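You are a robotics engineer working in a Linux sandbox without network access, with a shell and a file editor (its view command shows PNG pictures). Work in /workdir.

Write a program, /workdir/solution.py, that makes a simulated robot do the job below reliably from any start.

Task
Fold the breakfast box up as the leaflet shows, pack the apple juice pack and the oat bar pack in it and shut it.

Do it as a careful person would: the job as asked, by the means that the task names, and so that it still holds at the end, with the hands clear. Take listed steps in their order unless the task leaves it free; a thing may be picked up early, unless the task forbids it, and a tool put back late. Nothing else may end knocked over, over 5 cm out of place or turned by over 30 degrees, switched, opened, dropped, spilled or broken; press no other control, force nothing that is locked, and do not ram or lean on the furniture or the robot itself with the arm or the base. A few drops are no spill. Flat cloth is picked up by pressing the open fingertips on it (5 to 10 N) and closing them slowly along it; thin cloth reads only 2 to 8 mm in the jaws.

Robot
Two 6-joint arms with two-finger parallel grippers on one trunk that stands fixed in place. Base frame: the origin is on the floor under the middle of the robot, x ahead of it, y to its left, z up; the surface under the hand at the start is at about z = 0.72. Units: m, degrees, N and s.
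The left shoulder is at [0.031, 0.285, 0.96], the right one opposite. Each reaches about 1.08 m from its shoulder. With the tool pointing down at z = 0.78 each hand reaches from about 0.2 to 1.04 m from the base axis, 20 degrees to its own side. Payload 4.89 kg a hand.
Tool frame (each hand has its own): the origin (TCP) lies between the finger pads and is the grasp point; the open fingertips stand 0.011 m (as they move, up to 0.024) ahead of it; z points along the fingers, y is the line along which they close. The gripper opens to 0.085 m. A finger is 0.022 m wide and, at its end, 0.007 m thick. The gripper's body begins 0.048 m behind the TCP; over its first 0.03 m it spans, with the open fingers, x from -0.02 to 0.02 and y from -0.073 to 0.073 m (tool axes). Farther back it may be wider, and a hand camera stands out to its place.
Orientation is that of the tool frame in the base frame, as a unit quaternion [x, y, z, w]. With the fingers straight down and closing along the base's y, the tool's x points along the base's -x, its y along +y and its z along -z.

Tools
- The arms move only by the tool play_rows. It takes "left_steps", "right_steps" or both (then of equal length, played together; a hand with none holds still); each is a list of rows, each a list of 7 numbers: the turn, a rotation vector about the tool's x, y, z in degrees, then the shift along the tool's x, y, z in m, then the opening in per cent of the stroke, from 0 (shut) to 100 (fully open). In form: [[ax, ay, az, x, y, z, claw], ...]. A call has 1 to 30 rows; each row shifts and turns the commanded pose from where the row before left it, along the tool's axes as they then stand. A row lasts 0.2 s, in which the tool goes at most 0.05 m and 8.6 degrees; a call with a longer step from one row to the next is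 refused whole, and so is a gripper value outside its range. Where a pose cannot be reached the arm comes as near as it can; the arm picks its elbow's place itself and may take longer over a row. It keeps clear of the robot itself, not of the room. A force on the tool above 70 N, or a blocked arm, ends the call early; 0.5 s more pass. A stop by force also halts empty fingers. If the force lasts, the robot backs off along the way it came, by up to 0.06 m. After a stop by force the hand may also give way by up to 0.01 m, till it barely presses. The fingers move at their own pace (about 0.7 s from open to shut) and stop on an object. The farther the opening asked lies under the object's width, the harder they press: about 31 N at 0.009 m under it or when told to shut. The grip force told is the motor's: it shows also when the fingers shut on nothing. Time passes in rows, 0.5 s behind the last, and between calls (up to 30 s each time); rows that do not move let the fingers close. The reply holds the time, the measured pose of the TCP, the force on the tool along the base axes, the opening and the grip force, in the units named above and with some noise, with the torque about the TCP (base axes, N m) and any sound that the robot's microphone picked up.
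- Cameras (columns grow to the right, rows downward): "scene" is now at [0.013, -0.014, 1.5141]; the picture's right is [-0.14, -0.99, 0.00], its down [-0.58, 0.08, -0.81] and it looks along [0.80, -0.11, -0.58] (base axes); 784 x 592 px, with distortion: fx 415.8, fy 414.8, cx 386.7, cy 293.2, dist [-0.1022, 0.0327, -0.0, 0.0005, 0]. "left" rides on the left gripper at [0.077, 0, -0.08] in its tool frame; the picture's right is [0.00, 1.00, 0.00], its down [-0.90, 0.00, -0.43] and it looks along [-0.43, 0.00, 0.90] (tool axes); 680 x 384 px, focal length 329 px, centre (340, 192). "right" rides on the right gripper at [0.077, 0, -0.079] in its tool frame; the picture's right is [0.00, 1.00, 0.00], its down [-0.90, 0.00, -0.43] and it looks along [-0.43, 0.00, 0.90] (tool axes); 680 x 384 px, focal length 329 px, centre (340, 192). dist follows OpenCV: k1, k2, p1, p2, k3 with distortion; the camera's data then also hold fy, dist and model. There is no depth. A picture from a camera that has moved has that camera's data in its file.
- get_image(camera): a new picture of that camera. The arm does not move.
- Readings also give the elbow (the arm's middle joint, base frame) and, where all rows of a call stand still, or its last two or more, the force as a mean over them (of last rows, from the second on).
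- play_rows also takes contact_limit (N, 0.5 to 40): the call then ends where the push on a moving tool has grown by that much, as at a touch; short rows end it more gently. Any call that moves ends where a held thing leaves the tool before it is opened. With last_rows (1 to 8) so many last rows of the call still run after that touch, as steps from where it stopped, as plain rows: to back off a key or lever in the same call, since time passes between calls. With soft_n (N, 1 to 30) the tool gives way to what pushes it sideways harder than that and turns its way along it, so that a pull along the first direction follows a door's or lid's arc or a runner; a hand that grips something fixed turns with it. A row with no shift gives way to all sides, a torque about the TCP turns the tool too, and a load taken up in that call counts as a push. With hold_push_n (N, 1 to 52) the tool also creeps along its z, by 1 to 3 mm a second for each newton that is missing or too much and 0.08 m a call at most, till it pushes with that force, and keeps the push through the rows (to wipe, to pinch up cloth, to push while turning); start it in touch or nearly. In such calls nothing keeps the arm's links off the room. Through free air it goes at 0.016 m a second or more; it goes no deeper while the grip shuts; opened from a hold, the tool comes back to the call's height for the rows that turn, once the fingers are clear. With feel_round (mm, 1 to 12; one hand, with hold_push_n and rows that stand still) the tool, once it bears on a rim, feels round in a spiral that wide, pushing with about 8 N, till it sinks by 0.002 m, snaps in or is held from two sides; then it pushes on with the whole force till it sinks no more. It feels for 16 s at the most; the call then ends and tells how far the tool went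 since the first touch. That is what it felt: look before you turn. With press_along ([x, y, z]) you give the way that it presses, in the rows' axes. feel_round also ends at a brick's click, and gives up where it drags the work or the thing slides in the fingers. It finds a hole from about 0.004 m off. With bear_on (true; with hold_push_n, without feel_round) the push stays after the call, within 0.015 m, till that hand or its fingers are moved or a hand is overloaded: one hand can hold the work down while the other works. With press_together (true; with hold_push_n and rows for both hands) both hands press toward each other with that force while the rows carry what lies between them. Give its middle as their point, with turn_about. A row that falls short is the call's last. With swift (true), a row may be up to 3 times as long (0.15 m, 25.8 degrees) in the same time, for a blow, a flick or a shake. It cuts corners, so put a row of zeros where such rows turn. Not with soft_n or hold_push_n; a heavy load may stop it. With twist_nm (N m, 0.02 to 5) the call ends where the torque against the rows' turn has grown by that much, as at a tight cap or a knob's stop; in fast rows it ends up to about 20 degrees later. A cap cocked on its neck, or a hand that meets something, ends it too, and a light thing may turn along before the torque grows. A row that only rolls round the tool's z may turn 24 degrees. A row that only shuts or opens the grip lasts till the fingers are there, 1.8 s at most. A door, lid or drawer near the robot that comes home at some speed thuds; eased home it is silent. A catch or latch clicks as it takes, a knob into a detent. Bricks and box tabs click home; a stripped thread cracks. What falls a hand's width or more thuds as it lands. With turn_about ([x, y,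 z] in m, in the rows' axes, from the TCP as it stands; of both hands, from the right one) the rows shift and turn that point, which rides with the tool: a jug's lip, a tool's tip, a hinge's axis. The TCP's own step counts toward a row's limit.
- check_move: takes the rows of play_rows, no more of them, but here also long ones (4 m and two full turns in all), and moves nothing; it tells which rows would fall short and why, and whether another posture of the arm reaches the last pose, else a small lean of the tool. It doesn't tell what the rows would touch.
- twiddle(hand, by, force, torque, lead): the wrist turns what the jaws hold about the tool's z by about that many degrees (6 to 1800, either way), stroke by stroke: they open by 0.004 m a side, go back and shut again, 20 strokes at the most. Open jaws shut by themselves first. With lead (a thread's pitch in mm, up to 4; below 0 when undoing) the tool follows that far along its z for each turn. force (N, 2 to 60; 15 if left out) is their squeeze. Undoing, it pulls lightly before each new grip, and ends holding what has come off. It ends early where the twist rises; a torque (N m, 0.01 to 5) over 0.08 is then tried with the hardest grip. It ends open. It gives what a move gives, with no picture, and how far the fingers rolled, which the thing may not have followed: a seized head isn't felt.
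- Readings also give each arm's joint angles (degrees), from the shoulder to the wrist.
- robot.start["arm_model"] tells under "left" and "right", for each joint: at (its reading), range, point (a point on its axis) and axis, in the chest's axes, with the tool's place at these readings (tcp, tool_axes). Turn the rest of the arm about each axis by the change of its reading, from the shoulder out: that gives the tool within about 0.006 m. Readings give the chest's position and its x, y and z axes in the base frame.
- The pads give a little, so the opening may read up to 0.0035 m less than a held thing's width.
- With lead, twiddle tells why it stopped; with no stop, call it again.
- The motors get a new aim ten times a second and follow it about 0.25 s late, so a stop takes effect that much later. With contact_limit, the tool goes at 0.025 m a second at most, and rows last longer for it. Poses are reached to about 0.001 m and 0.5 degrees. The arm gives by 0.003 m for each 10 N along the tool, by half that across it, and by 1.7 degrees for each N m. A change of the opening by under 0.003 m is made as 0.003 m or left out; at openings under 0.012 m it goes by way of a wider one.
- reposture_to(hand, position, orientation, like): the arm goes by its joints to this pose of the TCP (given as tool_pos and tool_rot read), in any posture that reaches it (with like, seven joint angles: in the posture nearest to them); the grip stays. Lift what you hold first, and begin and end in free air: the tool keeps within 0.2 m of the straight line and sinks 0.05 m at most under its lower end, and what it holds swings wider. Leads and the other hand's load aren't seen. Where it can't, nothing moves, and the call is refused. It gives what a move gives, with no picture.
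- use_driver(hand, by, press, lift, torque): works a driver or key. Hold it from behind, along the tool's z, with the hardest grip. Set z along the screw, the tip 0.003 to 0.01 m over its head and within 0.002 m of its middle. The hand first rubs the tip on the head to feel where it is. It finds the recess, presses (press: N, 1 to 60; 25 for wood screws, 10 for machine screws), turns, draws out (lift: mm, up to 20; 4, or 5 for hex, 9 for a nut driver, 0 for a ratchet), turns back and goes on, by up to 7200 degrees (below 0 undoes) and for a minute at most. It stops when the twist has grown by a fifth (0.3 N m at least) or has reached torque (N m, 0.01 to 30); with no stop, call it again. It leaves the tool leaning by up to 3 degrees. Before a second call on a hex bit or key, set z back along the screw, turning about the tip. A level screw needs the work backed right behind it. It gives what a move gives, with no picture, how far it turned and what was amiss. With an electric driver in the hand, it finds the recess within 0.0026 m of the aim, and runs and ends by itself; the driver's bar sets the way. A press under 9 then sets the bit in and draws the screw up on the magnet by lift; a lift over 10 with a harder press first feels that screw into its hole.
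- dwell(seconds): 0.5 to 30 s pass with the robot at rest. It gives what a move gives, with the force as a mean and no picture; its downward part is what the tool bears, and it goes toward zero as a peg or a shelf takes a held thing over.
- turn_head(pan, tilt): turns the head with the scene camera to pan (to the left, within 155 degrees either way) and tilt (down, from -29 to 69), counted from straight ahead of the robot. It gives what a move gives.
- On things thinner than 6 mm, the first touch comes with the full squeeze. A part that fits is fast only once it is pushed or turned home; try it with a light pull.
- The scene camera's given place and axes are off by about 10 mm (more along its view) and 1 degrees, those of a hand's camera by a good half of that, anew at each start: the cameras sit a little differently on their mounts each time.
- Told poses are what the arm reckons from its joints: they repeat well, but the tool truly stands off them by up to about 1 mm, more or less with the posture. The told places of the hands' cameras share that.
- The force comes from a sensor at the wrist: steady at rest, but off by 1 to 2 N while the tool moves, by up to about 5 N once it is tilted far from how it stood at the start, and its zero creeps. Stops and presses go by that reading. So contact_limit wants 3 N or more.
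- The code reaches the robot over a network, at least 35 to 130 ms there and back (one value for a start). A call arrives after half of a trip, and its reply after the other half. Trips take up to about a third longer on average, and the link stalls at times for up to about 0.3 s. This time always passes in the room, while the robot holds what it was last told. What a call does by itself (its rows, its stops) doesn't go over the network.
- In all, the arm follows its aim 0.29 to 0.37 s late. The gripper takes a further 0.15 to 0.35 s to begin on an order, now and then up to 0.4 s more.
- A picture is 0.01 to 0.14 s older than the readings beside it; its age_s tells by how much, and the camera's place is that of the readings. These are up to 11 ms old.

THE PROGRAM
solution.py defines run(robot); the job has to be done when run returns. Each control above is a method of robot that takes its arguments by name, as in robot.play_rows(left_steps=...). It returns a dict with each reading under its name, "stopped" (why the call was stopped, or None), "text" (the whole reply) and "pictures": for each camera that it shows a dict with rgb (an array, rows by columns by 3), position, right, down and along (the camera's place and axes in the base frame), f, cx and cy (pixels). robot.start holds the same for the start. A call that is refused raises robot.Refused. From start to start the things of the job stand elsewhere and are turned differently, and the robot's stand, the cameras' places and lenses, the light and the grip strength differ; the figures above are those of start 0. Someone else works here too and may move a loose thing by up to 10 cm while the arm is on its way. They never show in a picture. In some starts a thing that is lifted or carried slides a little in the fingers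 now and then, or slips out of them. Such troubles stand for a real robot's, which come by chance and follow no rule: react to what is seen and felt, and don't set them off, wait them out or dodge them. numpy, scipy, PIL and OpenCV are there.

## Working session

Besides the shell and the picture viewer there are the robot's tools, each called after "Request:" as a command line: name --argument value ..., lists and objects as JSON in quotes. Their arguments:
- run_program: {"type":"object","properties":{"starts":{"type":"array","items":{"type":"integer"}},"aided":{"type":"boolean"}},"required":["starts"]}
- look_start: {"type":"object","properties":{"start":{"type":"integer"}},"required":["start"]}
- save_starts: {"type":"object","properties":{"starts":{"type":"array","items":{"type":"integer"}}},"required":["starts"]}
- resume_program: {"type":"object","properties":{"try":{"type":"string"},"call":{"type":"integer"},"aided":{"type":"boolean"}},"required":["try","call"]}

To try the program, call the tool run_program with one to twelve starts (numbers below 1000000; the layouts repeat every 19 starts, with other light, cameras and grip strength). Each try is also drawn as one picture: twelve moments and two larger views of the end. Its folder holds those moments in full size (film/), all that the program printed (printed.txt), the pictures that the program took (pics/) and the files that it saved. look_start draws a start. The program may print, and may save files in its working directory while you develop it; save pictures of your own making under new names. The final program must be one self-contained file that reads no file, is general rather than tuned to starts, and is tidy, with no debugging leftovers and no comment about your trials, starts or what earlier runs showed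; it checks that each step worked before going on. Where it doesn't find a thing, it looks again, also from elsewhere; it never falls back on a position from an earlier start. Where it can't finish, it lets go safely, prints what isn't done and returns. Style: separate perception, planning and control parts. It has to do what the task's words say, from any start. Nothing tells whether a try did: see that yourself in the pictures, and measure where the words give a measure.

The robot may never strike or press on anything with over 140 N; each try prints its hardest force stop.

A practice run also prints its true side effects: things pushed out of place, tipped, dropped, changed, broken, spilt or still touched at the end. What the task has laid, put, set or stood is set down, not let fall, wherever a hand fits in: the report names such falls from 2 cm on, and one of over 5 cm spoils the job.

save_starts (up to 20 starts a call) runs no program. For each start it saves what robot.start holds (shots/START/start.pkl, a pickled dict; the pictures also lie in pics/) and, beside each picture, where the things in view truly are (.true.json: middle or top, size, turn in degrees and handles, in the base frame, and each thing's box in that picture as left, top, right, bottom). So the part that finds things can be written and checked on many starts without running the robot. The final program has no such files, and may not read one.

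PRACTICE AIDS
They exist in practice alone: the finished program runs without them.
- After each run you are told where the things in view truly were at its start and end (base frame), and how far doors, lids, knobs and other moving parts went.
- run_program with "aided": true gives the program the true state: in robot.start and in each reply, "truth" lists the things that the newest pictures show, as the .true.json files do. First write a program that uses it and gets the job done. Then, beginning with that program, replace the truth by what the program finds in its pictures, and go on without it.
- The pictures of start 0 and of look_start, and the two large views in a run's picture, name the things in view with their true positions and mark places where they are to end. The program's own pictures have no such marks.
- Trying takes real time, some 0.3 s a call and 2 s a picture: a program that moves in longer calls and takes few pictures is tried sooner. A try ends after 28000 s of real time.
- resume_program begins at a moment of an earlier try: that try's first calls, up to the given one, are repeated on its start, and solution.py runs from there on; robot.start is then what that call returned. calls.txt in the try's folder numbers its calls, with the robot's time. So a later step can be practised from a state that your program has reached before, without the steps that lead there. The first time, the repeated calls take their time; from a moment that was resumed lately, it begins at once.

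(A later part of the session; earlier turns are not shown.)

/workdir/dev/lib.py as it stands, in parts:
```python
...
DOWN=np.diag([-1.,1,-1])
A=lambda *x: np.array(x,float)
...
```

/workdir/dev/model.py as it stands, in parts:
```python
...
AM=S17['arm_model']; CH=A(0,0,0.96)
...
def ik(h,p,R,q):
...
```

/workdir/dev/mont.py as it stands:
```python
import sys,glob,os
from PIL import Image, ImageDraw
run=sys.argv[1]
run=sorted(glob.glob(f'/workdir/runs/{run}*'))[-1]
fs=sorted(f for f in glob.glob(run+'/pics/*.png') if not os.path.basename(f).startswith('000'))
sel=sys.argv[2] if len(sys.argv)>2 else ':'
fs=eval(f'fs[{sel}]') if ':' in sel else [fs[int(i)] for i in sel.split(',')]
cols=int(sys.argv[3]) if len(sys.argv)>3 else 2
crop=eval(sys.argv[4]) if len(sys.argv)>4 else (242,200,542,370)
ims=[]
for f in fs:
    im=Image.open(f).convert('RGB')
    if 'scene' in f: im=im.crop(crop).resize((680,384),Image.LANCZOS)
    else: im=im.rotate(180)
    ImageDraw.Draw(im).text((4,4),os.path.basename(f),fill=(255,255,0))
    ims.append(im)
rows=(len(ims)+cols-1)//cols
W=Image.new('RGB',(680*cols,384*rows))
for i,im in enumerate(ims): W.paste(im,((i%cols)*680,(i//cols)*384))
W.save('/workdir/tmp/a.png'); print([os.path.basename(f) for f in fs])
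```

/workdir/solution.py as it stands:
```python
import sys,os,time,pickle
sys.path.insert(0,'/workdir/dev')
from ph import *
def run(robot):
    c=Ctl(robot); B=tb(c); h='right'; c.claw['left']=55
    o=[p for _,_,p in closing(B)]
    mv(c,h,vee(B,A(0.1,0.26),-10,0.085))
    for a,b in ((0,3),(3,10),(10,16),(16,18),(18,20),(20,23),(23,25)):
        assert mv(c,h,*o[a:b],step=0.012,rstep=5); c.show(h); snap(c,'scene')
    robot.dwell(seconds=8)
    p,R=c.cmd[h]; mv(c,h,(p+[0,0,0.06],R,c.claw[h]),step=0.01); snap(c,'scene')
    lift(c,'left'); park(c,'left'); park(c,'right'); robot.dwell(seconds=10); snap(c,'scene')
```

View /workdir/tmp/a.png

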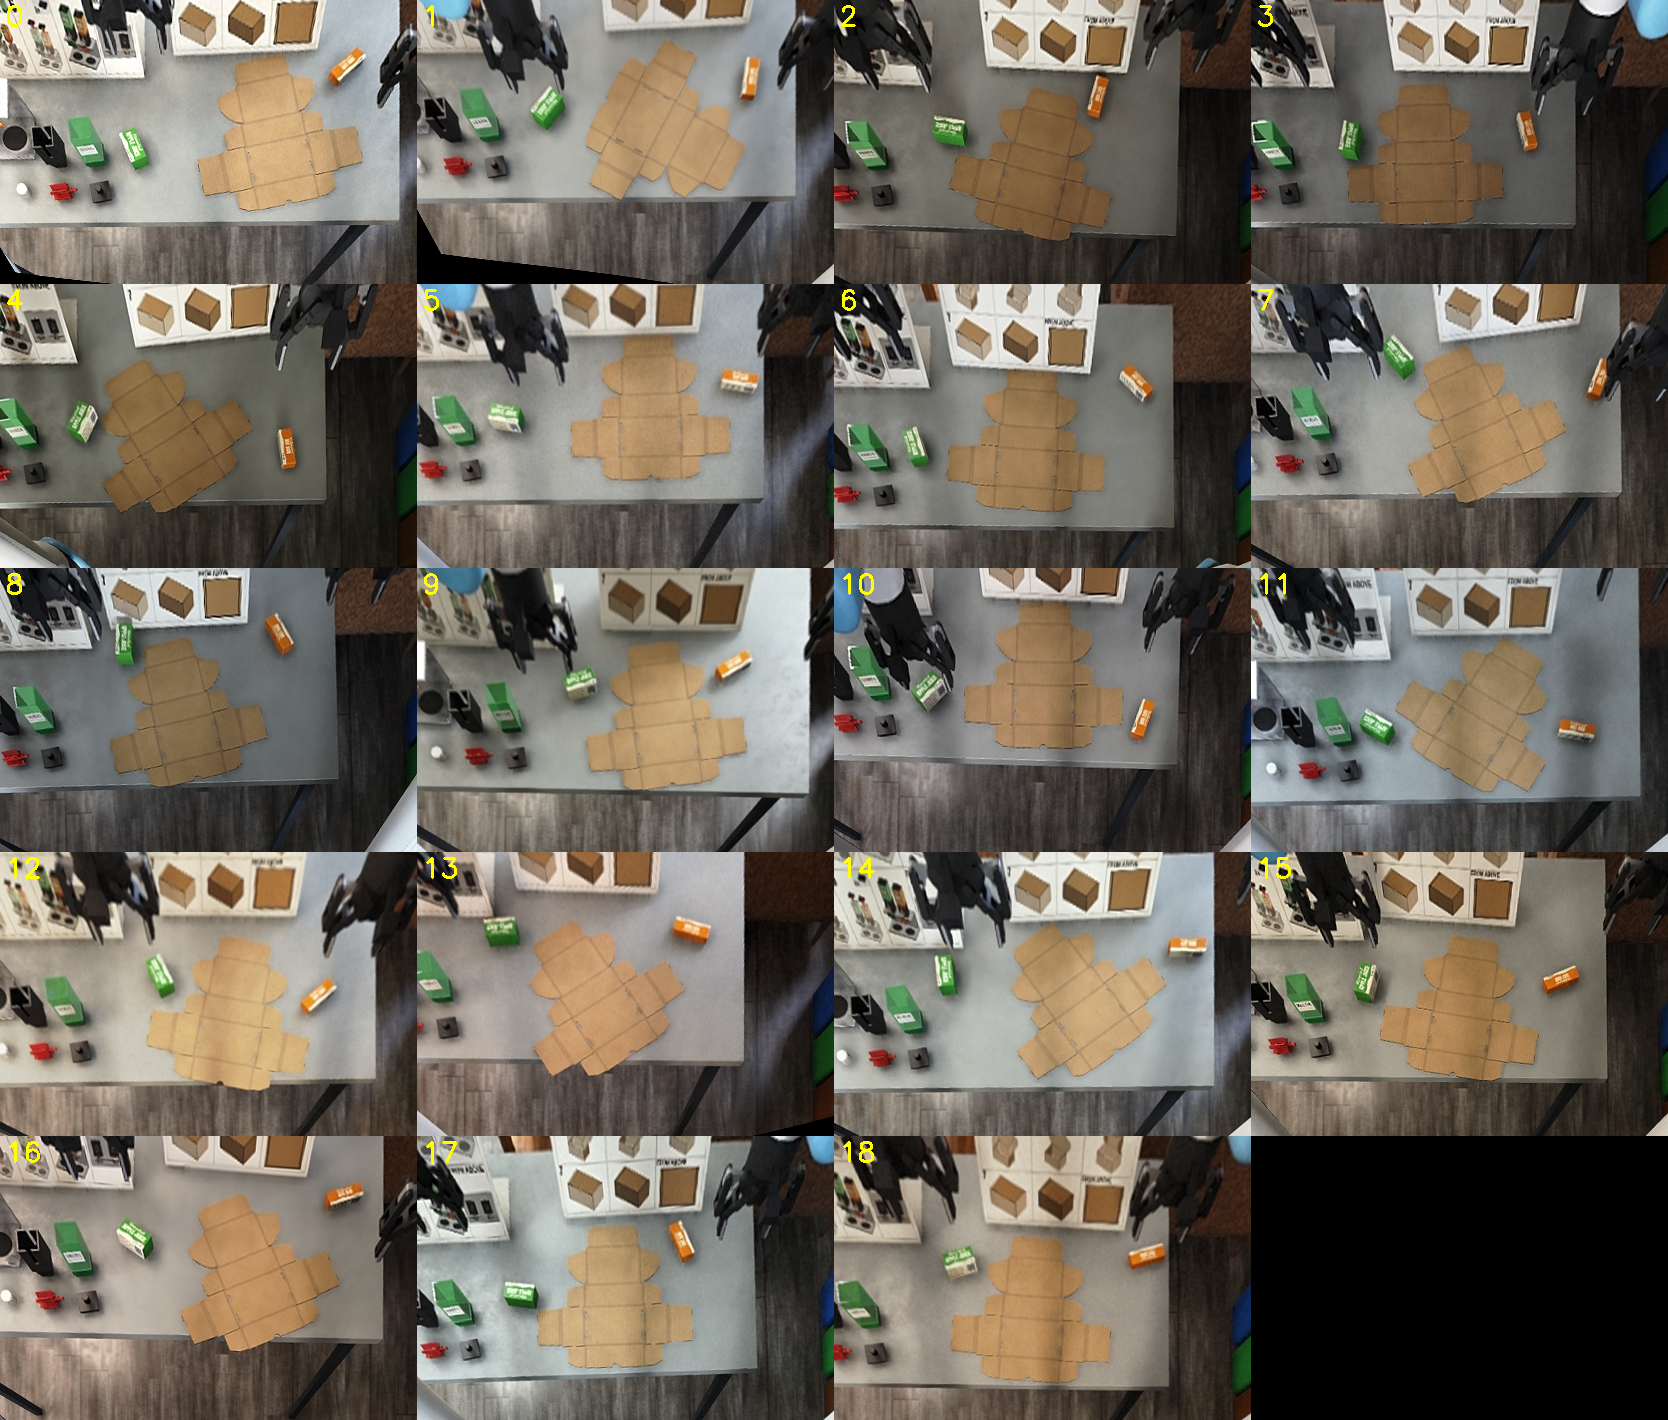

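```bash
cd /workdir; ls runs/018_start17 runs/031_start17; for r in 018 029 031 038 041 042 043; do echo == $r; cat runs/${r}_start17/printed.txt | cut -c1-150 | head -24; done | head -150
```

```text
runs/018_start17:
calls.txt
film
film.png
pics
printed.txt
solution.py

runs/031_start17:
calls.txt
film
film.png
pics
printed.txt
solution.py
== 018
   box [0.487, -0.001, 0.722] -90.0 0 
 t=13.9 l p=[0.4579 0.0286 0.7447] e=[ 0.2 -0.1  2.3] r=0.2 F=[-0.8, 0.5, 6.7] w=0.0425
 t=15.2 l p=[0.4582 0.0286 0.7445] e=[0. 0. 0.] r=0.0 F=[-2.3, 1.6, 13.2] w=0.0432
   box [0.487, -0.001, 0.722] -90.0 0 
 t=17.3 l p=[0.4476 0.0284 0.7452] e=[-0.8 -0.1 -0.7] r=0.1 F=[-4.4, 1.4, 10.3] w=0.0435
   box [0.484, -0.001, 0.735] -90.0 21 bw=-1
   box [0.484, -0.002, 0.735] -90.0 21 bw=-1
 t=20.9 l p=[0.4618 0.0282 0.7438] e=[ 3.6 -0.4 -0.7] r=0.7 F=[-1.4, 4.1, 23.7] w=0.0452
 t=20.9 r p=[ 0.7326 -0.0778  0.7842] e=[-1.1  0.5  0.6] r=0.2 F=[1.7, 1.9, 0.4] w=0.0
   box [0.487, -0.002, 0.724] -90.0 3 bw=13 l=9
   box [0.487, -0.002, 0.724] -90.0 3 bw=13 l=9
 t=22.8 r p=[ 0.7068 -0.0811  0.8376] e=[-0.7  0.3  0.6] r=0.3 F=[3.3, 1.8, 1.0] w=0.0
   box [0.487, -0.002, 0.724] -90.0 4 bw=28 l=11
 t=24.7 r p=[ 0.6637 -0.0811  0.8832] e=[-0.9  0.3  1.2] r=0.3 F=[1.7, 2.8, 1.3] w=0.0
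   box [0.487, -0.002, 0.724] -90.0 4 bw=46 l=11
 t=26.3 r p=[ 0.6123 -0.0815  0.9066] e=[-0.2 -0.1  0.7] r=0.4 F=[3.0, 2.6, 1.2] w=0.0
   box [0.487, -0.002, 0.724] -90.0 3 bw=64 l=11
 t=28.0 r p=[ 0.555  -0.0814  0.9147] e=[-0.8  0.   1.3] r=0.3 F=[3.3, 2.7, 0.8] w=0.0
   box [0.487, -0.002, 0.724] -90.0 3 bw=83 l=9
== 029
   box [0.487, -0.001, 0.722] -89.0 0 bw=99 l=1
   box [0.486, -0.001, 0.721] -90.0 0 bw=142 lbe=-15 l=-40 rbe=-15
   cmd 162 est 148.3 true 144.8 [16.9, 2.2, 17.9]
   cmd 168 est 152.1 true 147.9 [17.4, 2.2, 23.9]
   cmd 174 est 158.7 true 154.9 [14.9, 2.9, 22.6]
   cmd 176 est 162.7 true 158.7 [13.3, 2.0, 24.2]
   box [0.486, -0.001, 0.721] -90.0 0 bw=159 lbe=-71 l=-65 rbe=-66
   box [0.486, -0.001, 0.721] -90.0 0 bw=89 lbe=-39 l=-32 rbe=-36
hold t=73.4 l p=[0.5152 0.0332 0.7452] e=[0. 0. 0.] r=0.0 F=[-6.0, 1.4, 24.3] w=0.0
   box [0.486, -0.001, 0.721] -90.0 0 bw=88 lbe=-39 l=-32 rbe=-36
   box [0.488, -0.002, 0.721] -88.0 0 bw=86 fw=142 lbe=-39 lfe=-13 l=-32 rbe=-36
   cmd 160 est 149.9 true 146.8 [-10.3, 3.7, 12.0]
   cmd 166 est 153.2 true 149.9 [-13.2, 1.1, 16.8]
   cmd 169 est 158.8 true 155.7 [-7.9, 1.5, 14.1]
   box [0.49, -0.003, 0.721] -88.0 0 bw=86 fw=158 lbe=-39 lfe=-68 l=-32 rbe=-36
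   box [0.49, -0.003, 0.721] -88.0 0 bw=86 fw=93 lbe=-39 lfe=-37 l=-32 rbe=-36 rfe=-37
   box [0.49, -0.003, 0.721] -88.0 0 bw=86 fw=93 lbe=-39 lfe=-37 l=-32 rbe=-36 rfe=-37
== 031
   box [0.49, -0.003, 0.721] -88.0 0 bw=86 fw=93 lfe=-37 l=-32 rbe=-36 rfe=-37
   box [0.482, 0.0, 0.721] -89.0 0 bw=86 fw=93 lfe=-37 l=-32 rbe=-36 rfe=-37
   box [0.483, 0.0, 0.721] -89.0 0 bw=85 fw=88 lfe=-37 l=-32 rbe=-36 rfe=149
   box [0.483, 0.0, 0.721] -89.0 0 bw=85 fw=86 lfe=-37 l=-32 rbe=-36 rfe=87
   box [0.483, 0.0, 0.721] -89.0 0 bw=85 fw=86 lfe=-37 l=-32 rbe=144 rfe=87
   box [0.483, 0.0, 0.721] -89.0 0 bw=82 fw=86 lfe=-37 l=-32 rbe=83 rfe=87
   box [0.483, 0.0, 0.721] -89.0 0 bw=82 fw=86 lfe=-37 l=-32 rbe=83 rfe=87
hold t=135.1 l p=[0.4857 0.0443 0.7474] e=[0. 0. 0.] r=0.0 F=[-3.8, 2.1, 25.8] w=0.022
   box [0.483, 0.0, 0.721] -89.0 0 bw=82 fw=86 lfe=-37 l=-32 rbe=83 rfe=87
   box [0.483, 0.0, 0.721] -88.0 0 bw=82 fw=86 lfe=-37 l=-32 rbe=83 rfe=87 riw=6 row=50 rwt=7
   box [0.483, 0.0, 0.721] -88.0 0 bw=82 fw=86 lfe=-37 l=-32 rbe=88 rfe=89 riw=6 row=85 rwt=6
 t=150.4 r p=[ 0.479  -0.0894  0.8088] e=[-0.6 -0.2  0.1] r=0.2 F=[2.2, 0.6, 4.4] w=0.0725
   box [0.483, 0.0, 0.721] -88.0 0 bw=82 fw=86 lfe=-37 l=-32 rbe=90 rfe=90 riw=14 row=90 rwt=29
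 t=151.9 r p=[ 0.4794 -0.0799  0.7996] e=[ 0.  -0.6  0.9] r=0.3 F=[2.1, 1.4, 3.8] w=0.0673
   box [0.483, 0.0, 0.721] -88.0 0 bw=82 fw=86 lfe=-37 l=-32 rbe=90 rfe=90 riw=13 row=90 rwt=58
 t=154.1 r p=[ 0.4791 -0.0758  0.7874] e=[-0.2 -0.3  0.4] r=0.4 F=[0.6, 0.7, 3.2] w=0.058
   box [0.483, 0.0, 0.721] -88.0 0 bw=82 fw=86 lfe=-37 l=-32 rbe=90 rfe=90 riw=38 row=90 rwt=67
   box [0.483, 0.0, 0.721] -88.0 0 bw=82 fw=86 lfe=-37 l=-32 rbe=90 rfe=90 riw=38 row=90 rwt=67
 t=155.9 r p=[ 0.4797 -0.0763  0.7795] e=[0.4 0.  1.7] r=0.5 F=[0.4, -2.3, 4.8] w=0.0413
   box [0.483, 0.0, 0.721] -88.0 0 bw=83 fw=86 lfe=-37 l=-32 rbe=90 rfe=90 riw=64 row=90 rwt=72
 t=158.0 r p=[ 0.4796 -0.0834  0.7726] e=[ 0.2 -1.   1.5] r=0.5 F=[-0.9, -3.2, 4.6] w=0.0232
   box [0.483, 0.0, 0.721] -88.0 0 bw=83 fw=86 lfe=-37 l=-32 rbe=90 rfe=90 riw=88 row=90 rwt=75
   box [0.483, 0.0, 0.721] -88.0 0 bw=83 fw=86 lfe=-37 l=-32 rbe=90 rfe=90 riw=88 row=90 rwt=75
  STOP stopped in row 5 (right hand): the held thing left the tool; the commanded pose is now the measured one
== 038
   box [0.483, 0.0, 0.721] -89.0 0 bw=82 fw=86 lbe=-39 lfe=-37 rbe=83 rfe=87
 t=140.3 r p=[ 0.5677 -0.0685  0.7911] e=[0.4 0.1 0.5] r=0.3 F=[1.8, 1.2, 0.6] w=0.0
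   box [0.483, 0.0, 0.721] -89.0 0 bw=90 fw=86 lbe=-39 lfe=-37 l=-32 rbe=83 rfe=87
   box [0.483, 0.0, 0.721] -89.0 0 bw=90 fw=86 lbe=-39 lfe=-37 l=-32 rbe=83
 t=148.3 r p=[ 0.4132 -0.0928  0.79  ] e=[-0.8 -0.7  0.4] r=0.2 F=[0.7, 2.0, 1.8] w=0.0
   box [0.483, 0.0, 0.721] -89.0 0 bw=90 fw=90 lbe=-39 lfe=-37 l=-32 rbe=83 rfe=87
   box [0.483, 0.0, 0.721] -89.0 0 bw=90 fw=90 lbe=-39 lfe=-37 l=-32 rbe=83 rfe=87
   box [0.483, 0.0, 0.721] -89.0 0 bw=90 fw=90 lbe=-39 lfe=-37 l=-32 rbe=83 rfe=87
   box [0.483, 0.0, 0.721] -89.0 0 bw=86 fw=90 lbe=-39 lfe=-37 rbe=89 rfe=89 riw=6 row=85 rwt=6
[78.4 -3.1 74.5] [1.9, 1.6, 3.0] 0.064 [90.3, 72.4, 12.7, 89.9, 89.8] 85.4 90.1
  (left tool)
[81.  -3.1 54.2] [1.3, -2.4, 2.5] 0.0275 [90.3, 98.6, 55.8, 89.9, 89.9] 85.9 90.1
[83.3 -3.2 54.1] [0.7, -1.0, 5.2] 0.0232 [90.3, 98.4, 61.9, 89.9, 89.8] 85.9 90.1
[84.6 -3.2 54.4] [1.8, 4.8, 2.3] 0.022 [89.2, 96.8, 65.4, 89.4, 89.5] 85.9 90.1
[86.8 -3.2 55. ] [2.7, 7.2, 1.7] 0.0187 [89.1, 85.9, 80.4, 89.4, 89.5] 85.9 90.1
[87.3 -3.2 55.1] [-2.1, 5.3, 11.8] 0.018 [89.1, 82.5, 85.4, 89.4, 89.5] 85.9 90.1
[87.2 -3.2 55.1] [-1.8, 1.6, 23.0] 0.0173 [89.1, 81.0, 87.7, 89.4, 89.5] 85.9 90.1
  (left tool)
[89.8  1.6 44.8] [-11.0, -5.3, 10.9] 0.0095 [90.2, 70.9, 109.2, 89.7, 89.7] 85.9 90.1
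[89.7  1.5 44.4] [-14.1, -5.1, 25.3] 0.0095 [90.2, 71.5, 108.6, 89.8, 89.8] 85.9 90.1
[89.6  1.5 43.6] [-14.2, -5.2, 31.5] 0.01 [90.3, 77.1, 103.1, 89.8, 89.8] 85.9 90.1
  SOUND heard click, click
[89.7  1.9 42.2] [-14.3, -5.7, 32.9] 0.01 [90.3, 80.3, 100.0, 89.9, 89.8] 86.1 90.1
[89.6  2.7 40.5] [-13.4, -5.3, 33.4] 0.01 [90.3, 81.2, 99.2, 89.9, 89.8] 86.4 90.1
== 041
[90.1  5.1 47.4] [-2.4, 0.1, 1.5] 0.0095 4.0 [89.8, 76.1, 104.1, 89.5, 89.6] 85.8 90.1
  SOUND heard click, click
[90.   5.8 43.3] [0.0, -0.6, 6.3] 0.0095 4.3 [89.8, 80.4, 99.9, 89.6, 89.6] 87.6 90.1
[90.   6.3 39.4] [-0.2, -0.1, 5.8] 0.0095 3.9 [89.8, 80.6, 99.7, 89.6, 89.6] 87.8 90.1
[89.9  6.  35.4] [1.0, -0.1, 6.1] 0.0095 3.8 [89.8, 80.7, 99.6, 89.6, 89.6] 87.8 90.1
[90.1  6.  33.1] [-1.4, -0.5, 9.6] 0.0095 3.6 [89.8, 80.8, 99.5, 89.5, 89.6] 87.9 90.1
[90.3  6.  32. ] [-2.3, -1.8, 18.6] 0.0095 4.3 [89.8, 85.8, 94.6, 89.5, 89.6] 87.9 90.1
[90.3  6.  31.5] [-3.0, 0.8, 26.9] 0.0095 3.6 [89.6, 89.3, 91.1, 89.5, 89.5] 87.9 90.1
[90.   5.9 31.2] [-3.2, -0.4, 35.0] 0.0095 3.7 [89.7, 93.2, 87.1, 89.5, 89.5] 87.9 90.1
[90.2  5.7 32.2] [0.4, -0.3, 1.2] 0.0145 0.0 [89.6, 92.3, 87.1, 89.5, 89.5] 87.9 90.1
[89.2  5.8 31.2] [-0.6, 0.4, 31.5] 0.014 0.0 [90.1, 93.9, 86.5, 89.7, 89.7] 87.9 90.1
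[88.8  5.5 30.7] [-1.7, -1.4, 47.5] 0.014 0.0 [90.3, 94.1, 86.2, 90.0, 90.0] 87.9 90.1
[88.7  5.4 30.6] [-1.7, -2.2, 56.9] 0.014 0.0 [90.3, 94.2, 86.2, 90.0, 90.0] 87.9 90.1
[88.8  5.4 30.6] [-4.6, -0.5, 62.7] 0.014 0.1 [90.3, 94.2, 86.2, 89.9, 89.9] 87.9 90.1
[89.   5.7 31.2] [0.5, -0.4, 28.3] 0.014 0.2 [90.2, 94.2, 86.1, 89.7, 89.7] 87.9 90.1
[89.3  6.4 32.1] [0.1, -0.4, 0.3] 0.0253 0.0 [89.6, 93.2, 86.2, 89.5, 89.5] 87.9 90.1
   box [0.484, 0.0, 0.721] -88.0 0 bw=88 fw=90 lbe=-39 lfe=-37 l=-32 rfe=90 riw=86 row=90 rwt=93
== 042
   box [0.484, 0.0, 0.721] -88.0 0 bw=88 fw=90 lbe=-39 lfe=-37 l=-32 rfe=90 riw=86 row=90 rwt=93
hold t=210.2 r p=[ 0.4845 -0.0196  0.7426] e=[0. 0. 0.] r=0.0 F=[-5.2, -0.2, 25.5] w=0.0527
   box [0.484, 0.0, 0.721] -88.0 0 bw=88 fw=90 lbe=-39 lfe=-37 l=-32 rfe=90 riw=86 row=90 rwt=93
   box [0.484, 0.0, 0.721] -88.0 0 bw=88 fw=90 lbe=-39 lfe=152 l=-32 rfe=90 riw=86 row=90 rwt=93
   box [0.484, 0.0, 0.721] -88.0 0 bw=88 fw=90 lbe=-39 lfe=89 l=-32 rfe=90 riw=86 row=90 rwt=93
   box [0.485, 0.0, 0.721] -89.0 0 bw=89 fw=90 lbe=152 lfe=89 l=-32 rfe=90 riw=86 row=90 rwt=93
   box [0.485, 0.0, 0.721] -89.0 0 bw=89 fw=90 lbe=88 lfe=88 rfe=90 riw=86 row=90 rwt=93
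   box [0.485, 0.0, 0.721] -89.0 0 bw=89 fw=90 lbe=88 lfe=88 rfe=90 riw=86 row=90 rwt=93
 t=245.1 l p=[0.5678 0.0707 0.7905] e=[ 1.3 -1.1 -0.1] r=0.4 F=[-0.7, 0.3, 1.4] w=0.0
   box [0.485, 0.0, 0.721] -89.0 0 bw=89 fw=90 lbe=88 lfe=88 l=-32 rfe=90 riw=86 row=90 rwt=93
   box [0.485, 0.0, 0.721] -89.0 0 bw=89 fw=90 lbe=88 lfe=88 rfe=90 riw=86 row=90 rwt=93
 t=253.0 l p=[0.4124 0.0888 0.7895] e=[-0.  -0.5 -0.1] r=0.5 F=[-4.2, -0.6, 0.2] w=0.0
   box [0.485, 0.0, 0.721] -89.0 0 bw=89 fw=91 lbe=88 lfe=88 l=-32 rfe=90 riw=86 row=90 rwt=93
   box [0.485, 0.0, 0.721] -89.0 0 bw=89 fw=91 lbe=88 lfe=88 l=-32 rfe=90 riw=86 row=90 rwt=93
hold t=264.1 r p=[ 0.4905 -0.0439  0.7473] e=[0. 0. 0.] r=0.0 F=[-3.0, 1.0, 22.7] w=0.0225
   box [0.486, 0.0, 0.721] -89.0 0 bw=89 fw=91 lbe=88 lfe=88 l=-32 rfe=90 riw=86 row=90 rwt=93
   box [0.486, 0.0, 0.721] -89.0 0 bw=89 fw=91 lbe=89 lfe=89 liw=6 low=86 lwt=6 rfe=90 riw=86 row=90 rwt=93
  (left tool)
[-77.6   5.8  45.1] [0.3, -1.6, 0.3] 0.0333 0.8 [90.3, 98.9, 56.2, 89.9, 89.9] 88.9 91.1
[-86.2   4.9  46.8] [0.4, -6.4, -2.4] 0.0147 5.3 [89.5, 72.0, 101.7, 89.5, 89.5] 88.9 91.1
[-89.5   5.1  47.3] [-3.3, -0.6, -1.8] 0.0095 3.2 [89.9, 71.6, 108.4, 89.6, 89.6] 88.9 91.1
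  SOUND heard click, click
[-89.2   5.9  31.5] [-3.1, 2.9, 28.3] 0.0095 3.8 [89.7, 91.3, 89.1, 89.5, 89.5] 89.2 91.0
[-89.2   5.7  32.3] [0.5, -0.3, -5.1] 0.0095 4.4 [89.6, 91.4, 88.9, 89.5, 89.5] 89.2 91.0
== 043
   box [0.488, -0.001, 0.721] -90.0 0 bw=89 lbe=90 lfe=90 liw=89 low=90 lwt=90 l=-32 rfe=90 riw=86 row=90 rwt=93
   box [0.572, 0.002, 0.721] -89.0 0 bw=90 fw=91 liw=89 low=90 lwt=90 l=-33 riw=86 row=90 rwt=93
 t=322.7 r p=[ 0.8373 -0.1561  0.7461] e=[ 0.3 -0.1 -0.2] r=0.4 F=[0.3, 0.1, 0.8] w=0.0367
3.6
 t=327.3 r p=[0.5756 0.0013 0.7583] e=[-0.4 -0.8 -1. ] r=0.3 F=[0.6, 0.0, 0.7] w=0.0367
  SOUND heard thud
 t=329.0 r p=[0.576  0.0011 0.7483] e=[ 0. -1. -1.] r=0.3 F=[0.2, -0.3, -0.6] w=0.0367
 t=331.0 r p=[0.576  0.0011 0.7483] e=[ 0. -1. -1.] r=0.3 F=[0.1, -0.3, 0.4] w=0.0435
   box [0.377, 0.144, 0.086] -93.0 119 
   box [0.377, 0.144, 0.086] -93.0 119 
 t=351.0 l p=[0.6864 0.3363 0.7645] e=[-1.6  2.3  2.3] r=0.5 F=[-0.1, 0.4, 0.9] w=0.0465
5.7
 t=355.5 l p=[0.3626 0.1448 0.7775] e=[-0.9  0.1  0.7] r=0.4 F=[-0.1, 0.4, -0.2] w=0.0465
 t=357.2 l p=[0.3623 0.145  0.768 ] e=[-1.2  0.3  1.2] r=0.4 F=[-0.2, 0.7, -0.5] w=0.0465
  SOUND heard thud
 t=359.0 l p=[0.3623 0.145  0.768 ] e=[-1.2  0.3  1.2] r=0.4 F=[-0.1, 0.5, 0.9] w=0.052
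   box [0.374, 0.166, 0.089] -89.0 124 
   box [0.374, 0.166, 0.089] -89.0 124 
```

```bash
cd /workdir; python3 - <<'E'
import json,glob,pickle,numpy as np
for s in range(19):
    d=pickle.load(open(f'/workdir/shots/{s}/start.pkl','rb'))
    T={}
    for f in glob.glob(f'/workdir/shots/{s}/pics/*.true.json'):
        for t in json.load(open(f))['things']: T[t['name']]=t
    print(s,[T[k]['centre'][2] for k in ('breakfast box','apple juice pack','oat bar pack')],T.get('green hopper',{}).get('centre'),d['left_tool_rot'],d['right_tool_rot'],np.round(d['left_joint angles'])[[4,5,6]],np.round(d['right_joint angles'])[[4,5,6]],d['chest position'][2])
print(d['arm_model']['left']['range'], T.keys())
print({k:v for k,v in d['pictures']['scene'].items() if k!='rgb'})
E
```

```text
0 [0.721, 0.736, 0.729] [0.69, 0.365, 0.767] [0.0, 1.0, 0.0, 0.0] [0.0, 1.0, 0.0, 0.0] [105.  90.  12.] [110.  90.  -8.] 0.9599
1 [0.721, 0.736, 0.729] [0.74, 0.415, 0.767] [0.0, 1.0, 0.0, 0.0] [0.0, 1.0, 0.0, 0.0] [114.  90.  10.] [116.  90.  -7.] 0.96
2 [0.721, 0.736, 0.729] [0.64, 0.515, 0.767] [0.0, 1.0, -0.001, 0.001] [0.0, 1.0, 0.0, 0.0] [105.  90.   1.] [108.  90.   6.] 0.9598
3 [0.721, 0.736, 0.729] [0.69, 0.565, 0.767] [0.0, 1.0, 0.0, 0.0] [0.0, 1.0, 0.0, -0.001] [108.  90.  -9.] [111.  90.  11.] 0.9598
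4 [0.721, 0.736, 0.729] [0.69, 0.565, 0.767] [0.0, 1.0, 0.0, 0.0] [0.0, 1.0, 0.0, 0.0] [118.  90. -58.] [104.  90.  15.] 0.9599
5 [0.721, 0.736, 0.729] None [0.0, 1.0, 0.0, 0.0] [0.0, 1.0, 0.0, 0.0] [115.  90.   8.] [111.  90.  -0.] 0.9601
6 [0.721, 0.736, 0.729] [0.64, 0.515, 0.767] [0.0, 1.0, -0.001, 0.001] [0.0, 1.0, 0.0, -0.001] [103.  90.  -4.] [113.  90. -45.] 0.96
7 [0.721, 0.736, 0.729] [0.69, 0.415, 0.767] [0.0, 1.0, 0.0, 0.0] [0.001, 1.0, 0.0, 0.0] [108.  90.  11.] [109.  90.  -6.] 0.9601
8 [0.721, 0.736, 0.729] [0.69, 0.515, 0.767] [0.0, 1.0, 0.0, 0.001] [0.0, 1.0, 0.0, 0.001] [105.  90.   3.] [108.  90.  -1.] 0.9597
9 [0.721, 0.736, 0.729] [0.69, 0.365, 0.767] [0.0, 1.0, 0.0, 0.0] [0.0, 1.0, 0.0, -0.001] [114.  90.  10.] [113.  90. -11.] 0.9601
10 [0.721, 0.736, 0.729] [0.74, 0.515, 0.767] [0.001, 1.0, 0.0, -0.001] [0.0, 1.0, 0.0, -0.001] [119.  90.   2.] [114.  90.   4.] 0.9599
11 [0.721, 0.736, 0.729] [0.64, 0.365, 0.767] [0.0, 1.0, 0.0, 0.0] [0.0, 1.0, 0.0, 0.0] [114.  90.   1.] [102.  90.  -1.] 0.9602
12 [0.721, 0.736, 0.729] None [0.0, 1.0, 0.0, 0.0] [0.0, 1.0, 0.001, 0.0] [108.  90.  14.] [113.  90.   2.] 0.9599
13 [0.721, 0.736, 0.729] [0.74, 0.565, 0.767] [0.0, 1.0, 0.0, 0.0] [0.0, 1.0, -0.001, 0.0] [108.  90. -11.] [ 95.  90. -43.] 0.9599
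14 [0.721, 0.736, 0.729] [0.64, 0.415, 0.767] [0.0, 1.0, 0.0, 0.0] [0.0, 1.0, 0.0, 0.0] [106.  90.  17.] [108.  90. -11.] 0.9598
15 [0.721, 0.736, 0.729] [0.69, 0.465, 0.767] [0.0, 1.0, 0.0, 0.0] [0.0, 1.0, -0.001, 0.0] [114.  90.   3.] [113.  90.  -5.] 0.9598
16 [0.721, 0.736, 0.729] [0.74, 0.365, 0.767] [0.0, 1.0, 0.0, 0.0] [0.001, 1.0, 0.0, 0.0] [105.  90.   9.] [107.  90. -10.] 0.9601
17 [0.721, 0.736, 0.729] [0.64, 0.515, 0.767] [0.001, 1.0, 0.0, 0.0] [0.0, 1.0, 0.0, 0.0] [114.  90. -12.] [114.  90.   5.] 0.9602
18 [0.721, 0.736, 0.729] None [-0.001, 1.0, 0.0, 0.0] [0.0, 1.0, 0.0, 0.0] [104.  90.  10.] [114.  90.   6.] 0.9601
[[-170.0, 170.0], [-95.0, 112.0], [0.0, 0.0], [2.0, 164.0], [-66.0, 273.0], [-170.0, 170.0], [-175.0, 175.0]] dict_keys(['breakfast box', 'apple juice pack', 'breakfast box inside', 'oat bar pack', 'breakfast box right inner wall', 'breakfast box right wall top', 'breakfast box right outer wall', 'breakfast box right back ear', 'breakfast box right lid wing', 'breakfast box left wall top', 'breakfast box left outer wall', 'breakfast box left inner wall', 'breakfast box right front ear', 'breakfast box left front ear', 'breakfast box left back ear', 'breakfast box front wall'])
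{'position': array([1.0000e-03, 4.0000e-04, 1.4909e+00]), 'right': array([ 0.0038, -1.    ,  0.    ]), 'down': array([-0.7632, -0.0029, -0.6461]), 'along': array([ 0.6461,  0.0025, -0.7632]), 'f': 353.3, 'cx': 386.7, 'cy': 293.2, 'fy': 352.4, 'dist': array([-0.1022,  0.0327, -0.    ,  0.0005,  0.    ]), 'model': 'radial', 'age_s': 0.106}
```

```bash
cd /workdir; for r in 018 029 031 038 042 043; do echo == $r; tail -n +4 runs/${r}_start17/solution.py; done; python3 dev/mont.py 029 : 3 | tail -1
```

```text
== 018
def run(robot):
    c=Ctl(robot)
    B=tb(c)
    seesaw(c,B,0.450-B.o[0])
    B=tb(c)
    for th in (35,50,65,80):
        y,z=corner(th,0.2); b=np.radians(1.2*th)
        mv(c,'right',P(B,[0.06,y+0.011*min(1,2*np.sin(b)),z-0.028*max(0.5,np.cos(b))],R1),step=0.015); c.show('right'); snap(c,'scene')
== 029
def run(robot):
    c=Ctl(robot)
    c.robot.turn_head(pan=0,tilt=55)
    B=tb(c)
    bo=lambda t: wallpush(B,1,t,0.052,0.02,RB3)
    mv(c,'right',*[bo(t) for t in (110,120,130,138,145,150,155)],step=0.02); B=tb(c)
    overfold(c,B,'right',1,bo,162,161,'back wall')
    mv(c,'right',*[bo(t) for t in (160,145,130,115,100,85,75)],P(B,[0.06,0.14,0.06],RB3),P(B,[0.17,0.16,0.08],RB3),P(B,[0.22,0.06,0.15],ry(30)@D)); B=tb(c)
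    front4(c,B); B=tb(c)
== 031
def run(robot):
    c=Ctl(robot)
    B=tb(c)
    lift(c,'left',0.03); mv(c,'left',P(B,[-0.02,0,0.04],D,60))
    shove(c,B,Box((0.481,0),-90),'left',(-0.02,0),D,60); press(c,'left',25); B=tb(c)
    ears(c,B,1); B=tb(c)
    lift(c,'left',0.09); mv(c,'left',P(B,[-0.03,0,0.09],HS(1),25)); holdat(c,B,'left',(-0.04,0.003),HS(1),25); B=tb(c)
    side(c,B,1)
    mv(c,'right',*[rollpose(B,1,b) for b in (167,172,177)],step=0.01,still=2); c.show('right'); tshow(c.last)
    p,R=c.cmd['right']; mv(c,'right',(p,R,0),still=5); c.show('right'); snap(c,'right')
    mv(c,'right',(p,R,30),still=5); mv(c,'right',(p+[0,0,0.09],R,36)); snap(c,'scene','right')
== 038
def run(robot):
    c=Ctl(robot); c.claw['left']=25; B=tb(c); h='right'; s=1
    nudge(c,B,s,1); nudge(c,B,s,-1); B=tb(c)
    raise_(c,B,s)
    for bes in ((10,20,30,45,52,60,68,76,84,92),(100,108,114,120,126,132,138,144,150,156)):
        mv(c,h,*[rollpose(B,s,b) for b in bes],step=0.01); shw(c,B,h)
    for w,z in ((0.022,0.029),(0.016,0.0295),(0.0105,0.031),(0.0105,0.027),(0.0105,0.023)):
        mv(c,h,pinchpose(B,s,w,z),step=0.001,still=1); shw(c,B,h)
    mv(c,h,pinchpose(B,s,0.0105,0.02,Y=0.015,lean=24),step=0.004,rstep=4); shw(c,B,h)
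    for z in (0.013,0.010,0.008,0.006):
        mv(c,h,pinchpose(B,s,0.0105,z,Y=0.015,lean=24),step=0.002); shw(c,B,h)
    p,R=c.cmd[h]
    mv(c,h,(p+[0,0,0.01],R,30),still=3); shw(c,B,h)
    mv(c,h,(p+[0,0,0.1],R,30)); snap(c,'scene')
== 042
def run(robot):
    c=Ctl(robot); c.claw['left']=25; B=tb(c); s=-1
    lift(c,'left',0.08)
    mv(c,'left',P(B,[-0.2,-0.02,0.13],earR(-1,30),0))
    mv(c,'right',P(B,[0.02,0,0.11],D,60))
    holdat(c,B,'right',(0.02,0),D,60); B=tb(c)
    ears(c,B,s,153); B=tb(c)
    nudge(c,B,s,1); nudge(c,B,s,-1)
    lift(c,'right'); holdat(c,B,'right',(0.04,0.003),HS(-1),25); B=tb(c)
    raise_(c,B,s); roll(c,B,s)
    lift(c,'right',0.12); snap(c,'scene')
== 043
def run(robot):
    c=Ctl(robot); B=tb(c)
    park(c,'left')
    mv(c,'right',P(B,[0.0,0,0.11],D,60),P(B,[0.0,0,0.03],D,60))
    G=Box((0.58,0),-90); shove(c,B,G,'right',(0,0),D,60,1.03); lift(c,'right',0.12); B=tb(c)
    park(c,'right')
    R=packin(c,B,'right','oat bar pack',0.004,0.014)
    mv(c,'right',P(B,[0,0,0.035],R,0),still=3)
    mv(c,'right',P(B,[0,-0.026,0.035],R,0),P(B,[0,-0.026,0.012],R,0),P(B,[0,0.005,0.012],R,0),P(B,[0,0.0,0.012],R,0),P(B,[0,0,0.11],R,0),step=0.01); snap(c,'right')
    park(c,'right'); B=tb(c)
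    packin(c,B,'left','apple juice pack',-0.015,0.011,4)
    lift(c,'left',0.12); snap(c,'left'); park(c,'left'); snap(c,'scene')
['039_scene.png', '041_scene.png', '049_scene.png', '051_scene.png', '058_scene.png', '060_scene.png', '066_scene.png', '068_scene.png', '069_scene.png']
```

View /workdir/tmp/a.png

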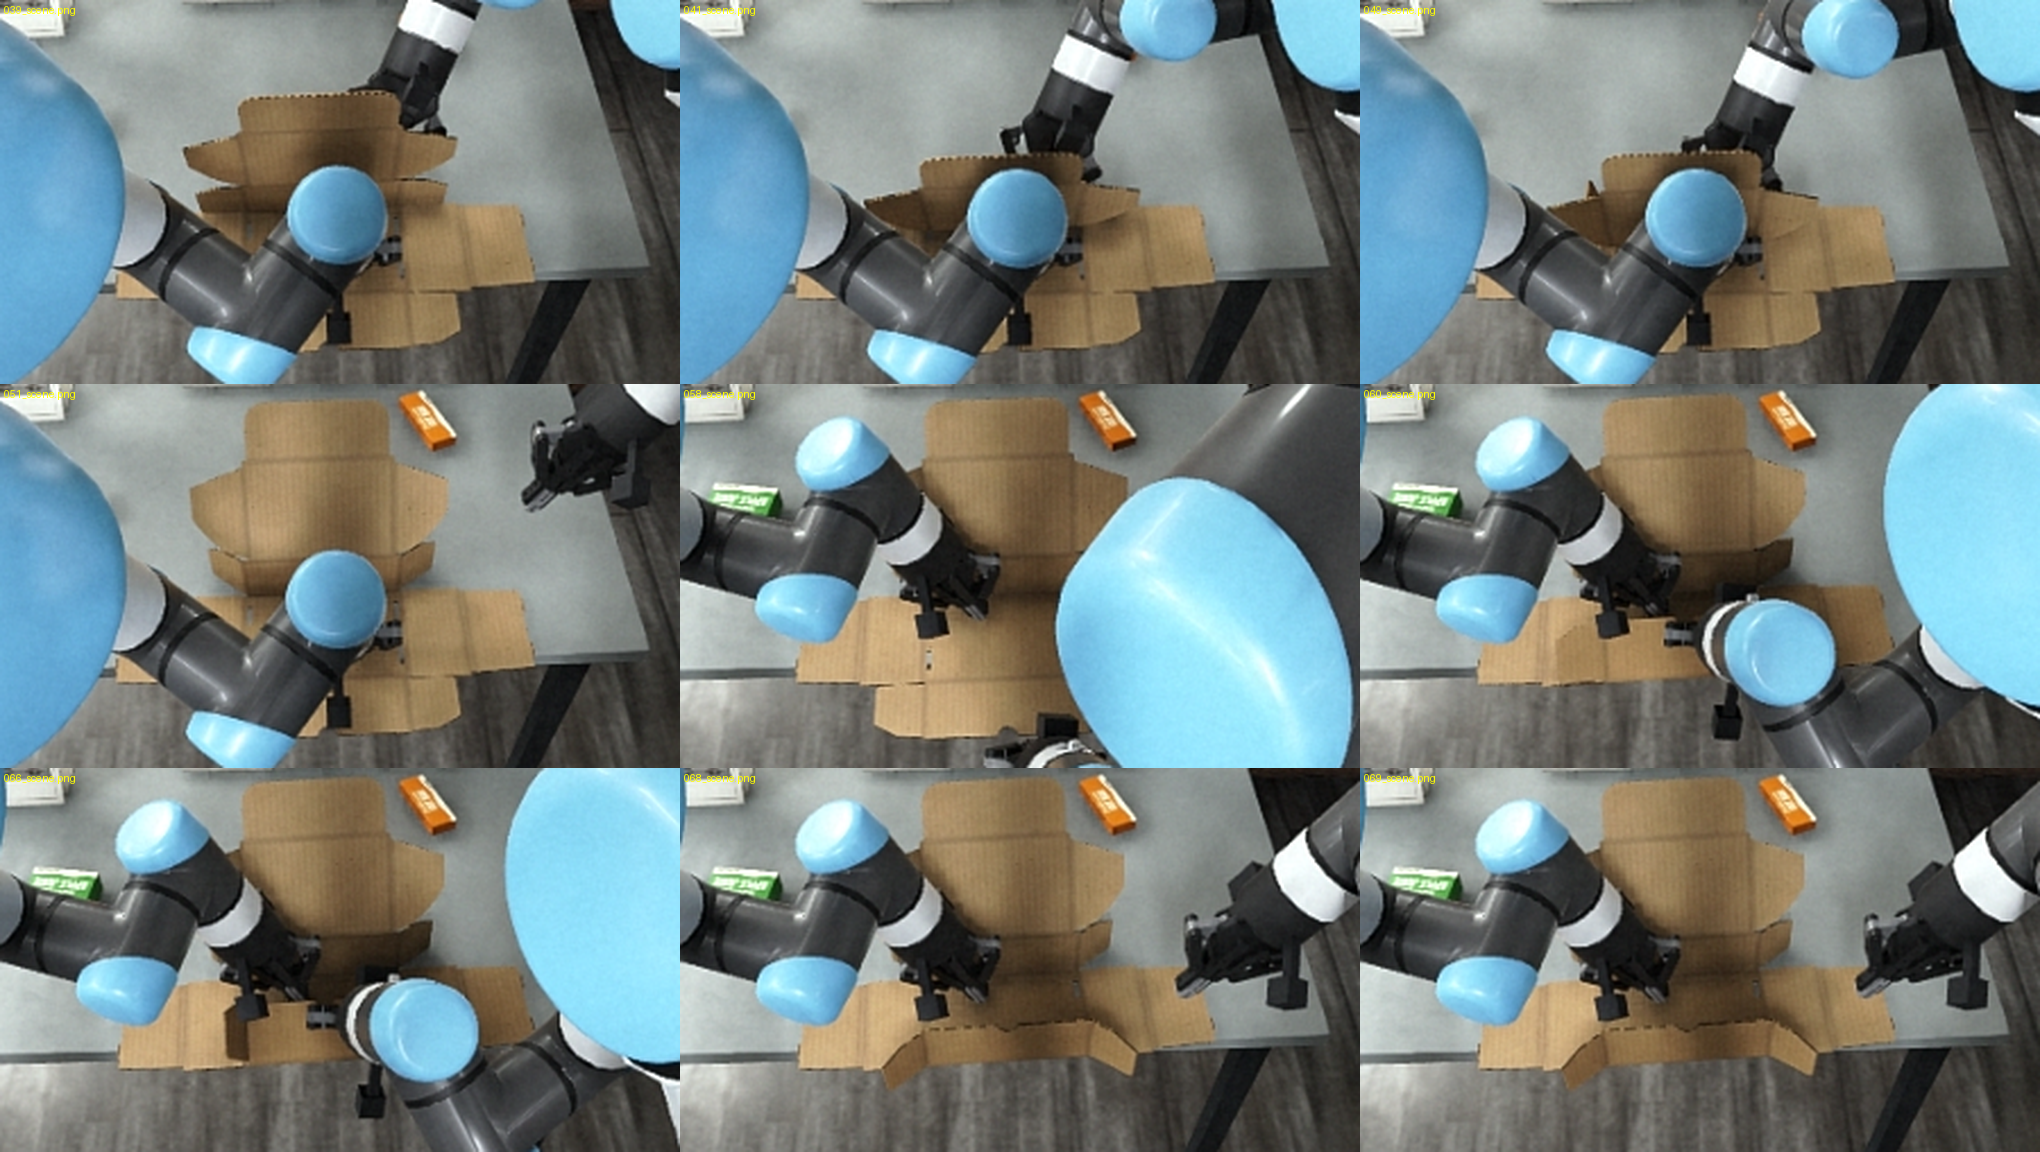

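```bash
cd /workdir/dev; cat > t5.py <<'E'
from model import *
for z in (0.745,0.8,0.85,0.9,0.97,1.05):
    out=[]
    for y in (-0.42,-0.2,0.0):
        q=np.array(AM['right']['at'],float); x=0.7
        while True:
            q2,e=ik('right',A(x,y,z),DOWN,q)
            if e>5e-4 or q2[3]<6: break
            q=q2; x+=0.003
        out.append((round(x,3),round(np.hypot(x-0.06,y+0.42),3)))
    print(z,out)
print(AM['right']['point'])
E
python3 t5.py
```

```text
0.745 [(0.988, np.float64(0.928)), (0.961, np.float64(0.927)), (0.886, np.float64(0.927))]
0.8 [(0.982, np.float64(0.922)), (0.958, np.float64(0.925)), (0.883, np.float64(0.924))]
0.85 [(0.976, np.float64(0.916)), (0.949, np.float64(0.916)), (0.874, np.float64(0.916))]
0.9 [(0.967, np.float64(0.907)), (0.94, np.float64(0.907)), (0.865, np.float64(0.908))]
0.97 [(0.949, np.float64(0.889)), (0.919, np.float64(0.887)), (0.841, np.float64(0.887))]
1.05 [(0.916, np.float64(0.856)), (0.889, np.float64(0.858)), (0.808, np.float64(0.858))]
[[0.06, -0.42, 0.0], [0.0475, -0.2826, 0.0], [0.0475, -0.2826, 0.0], [0.1561, -0.4042, 0.4137], [0.5115, -0.3717, 0.2516], [0.5, -0.2453, 0.2516], [0.5996, -0.2362, 0.1516]]
```

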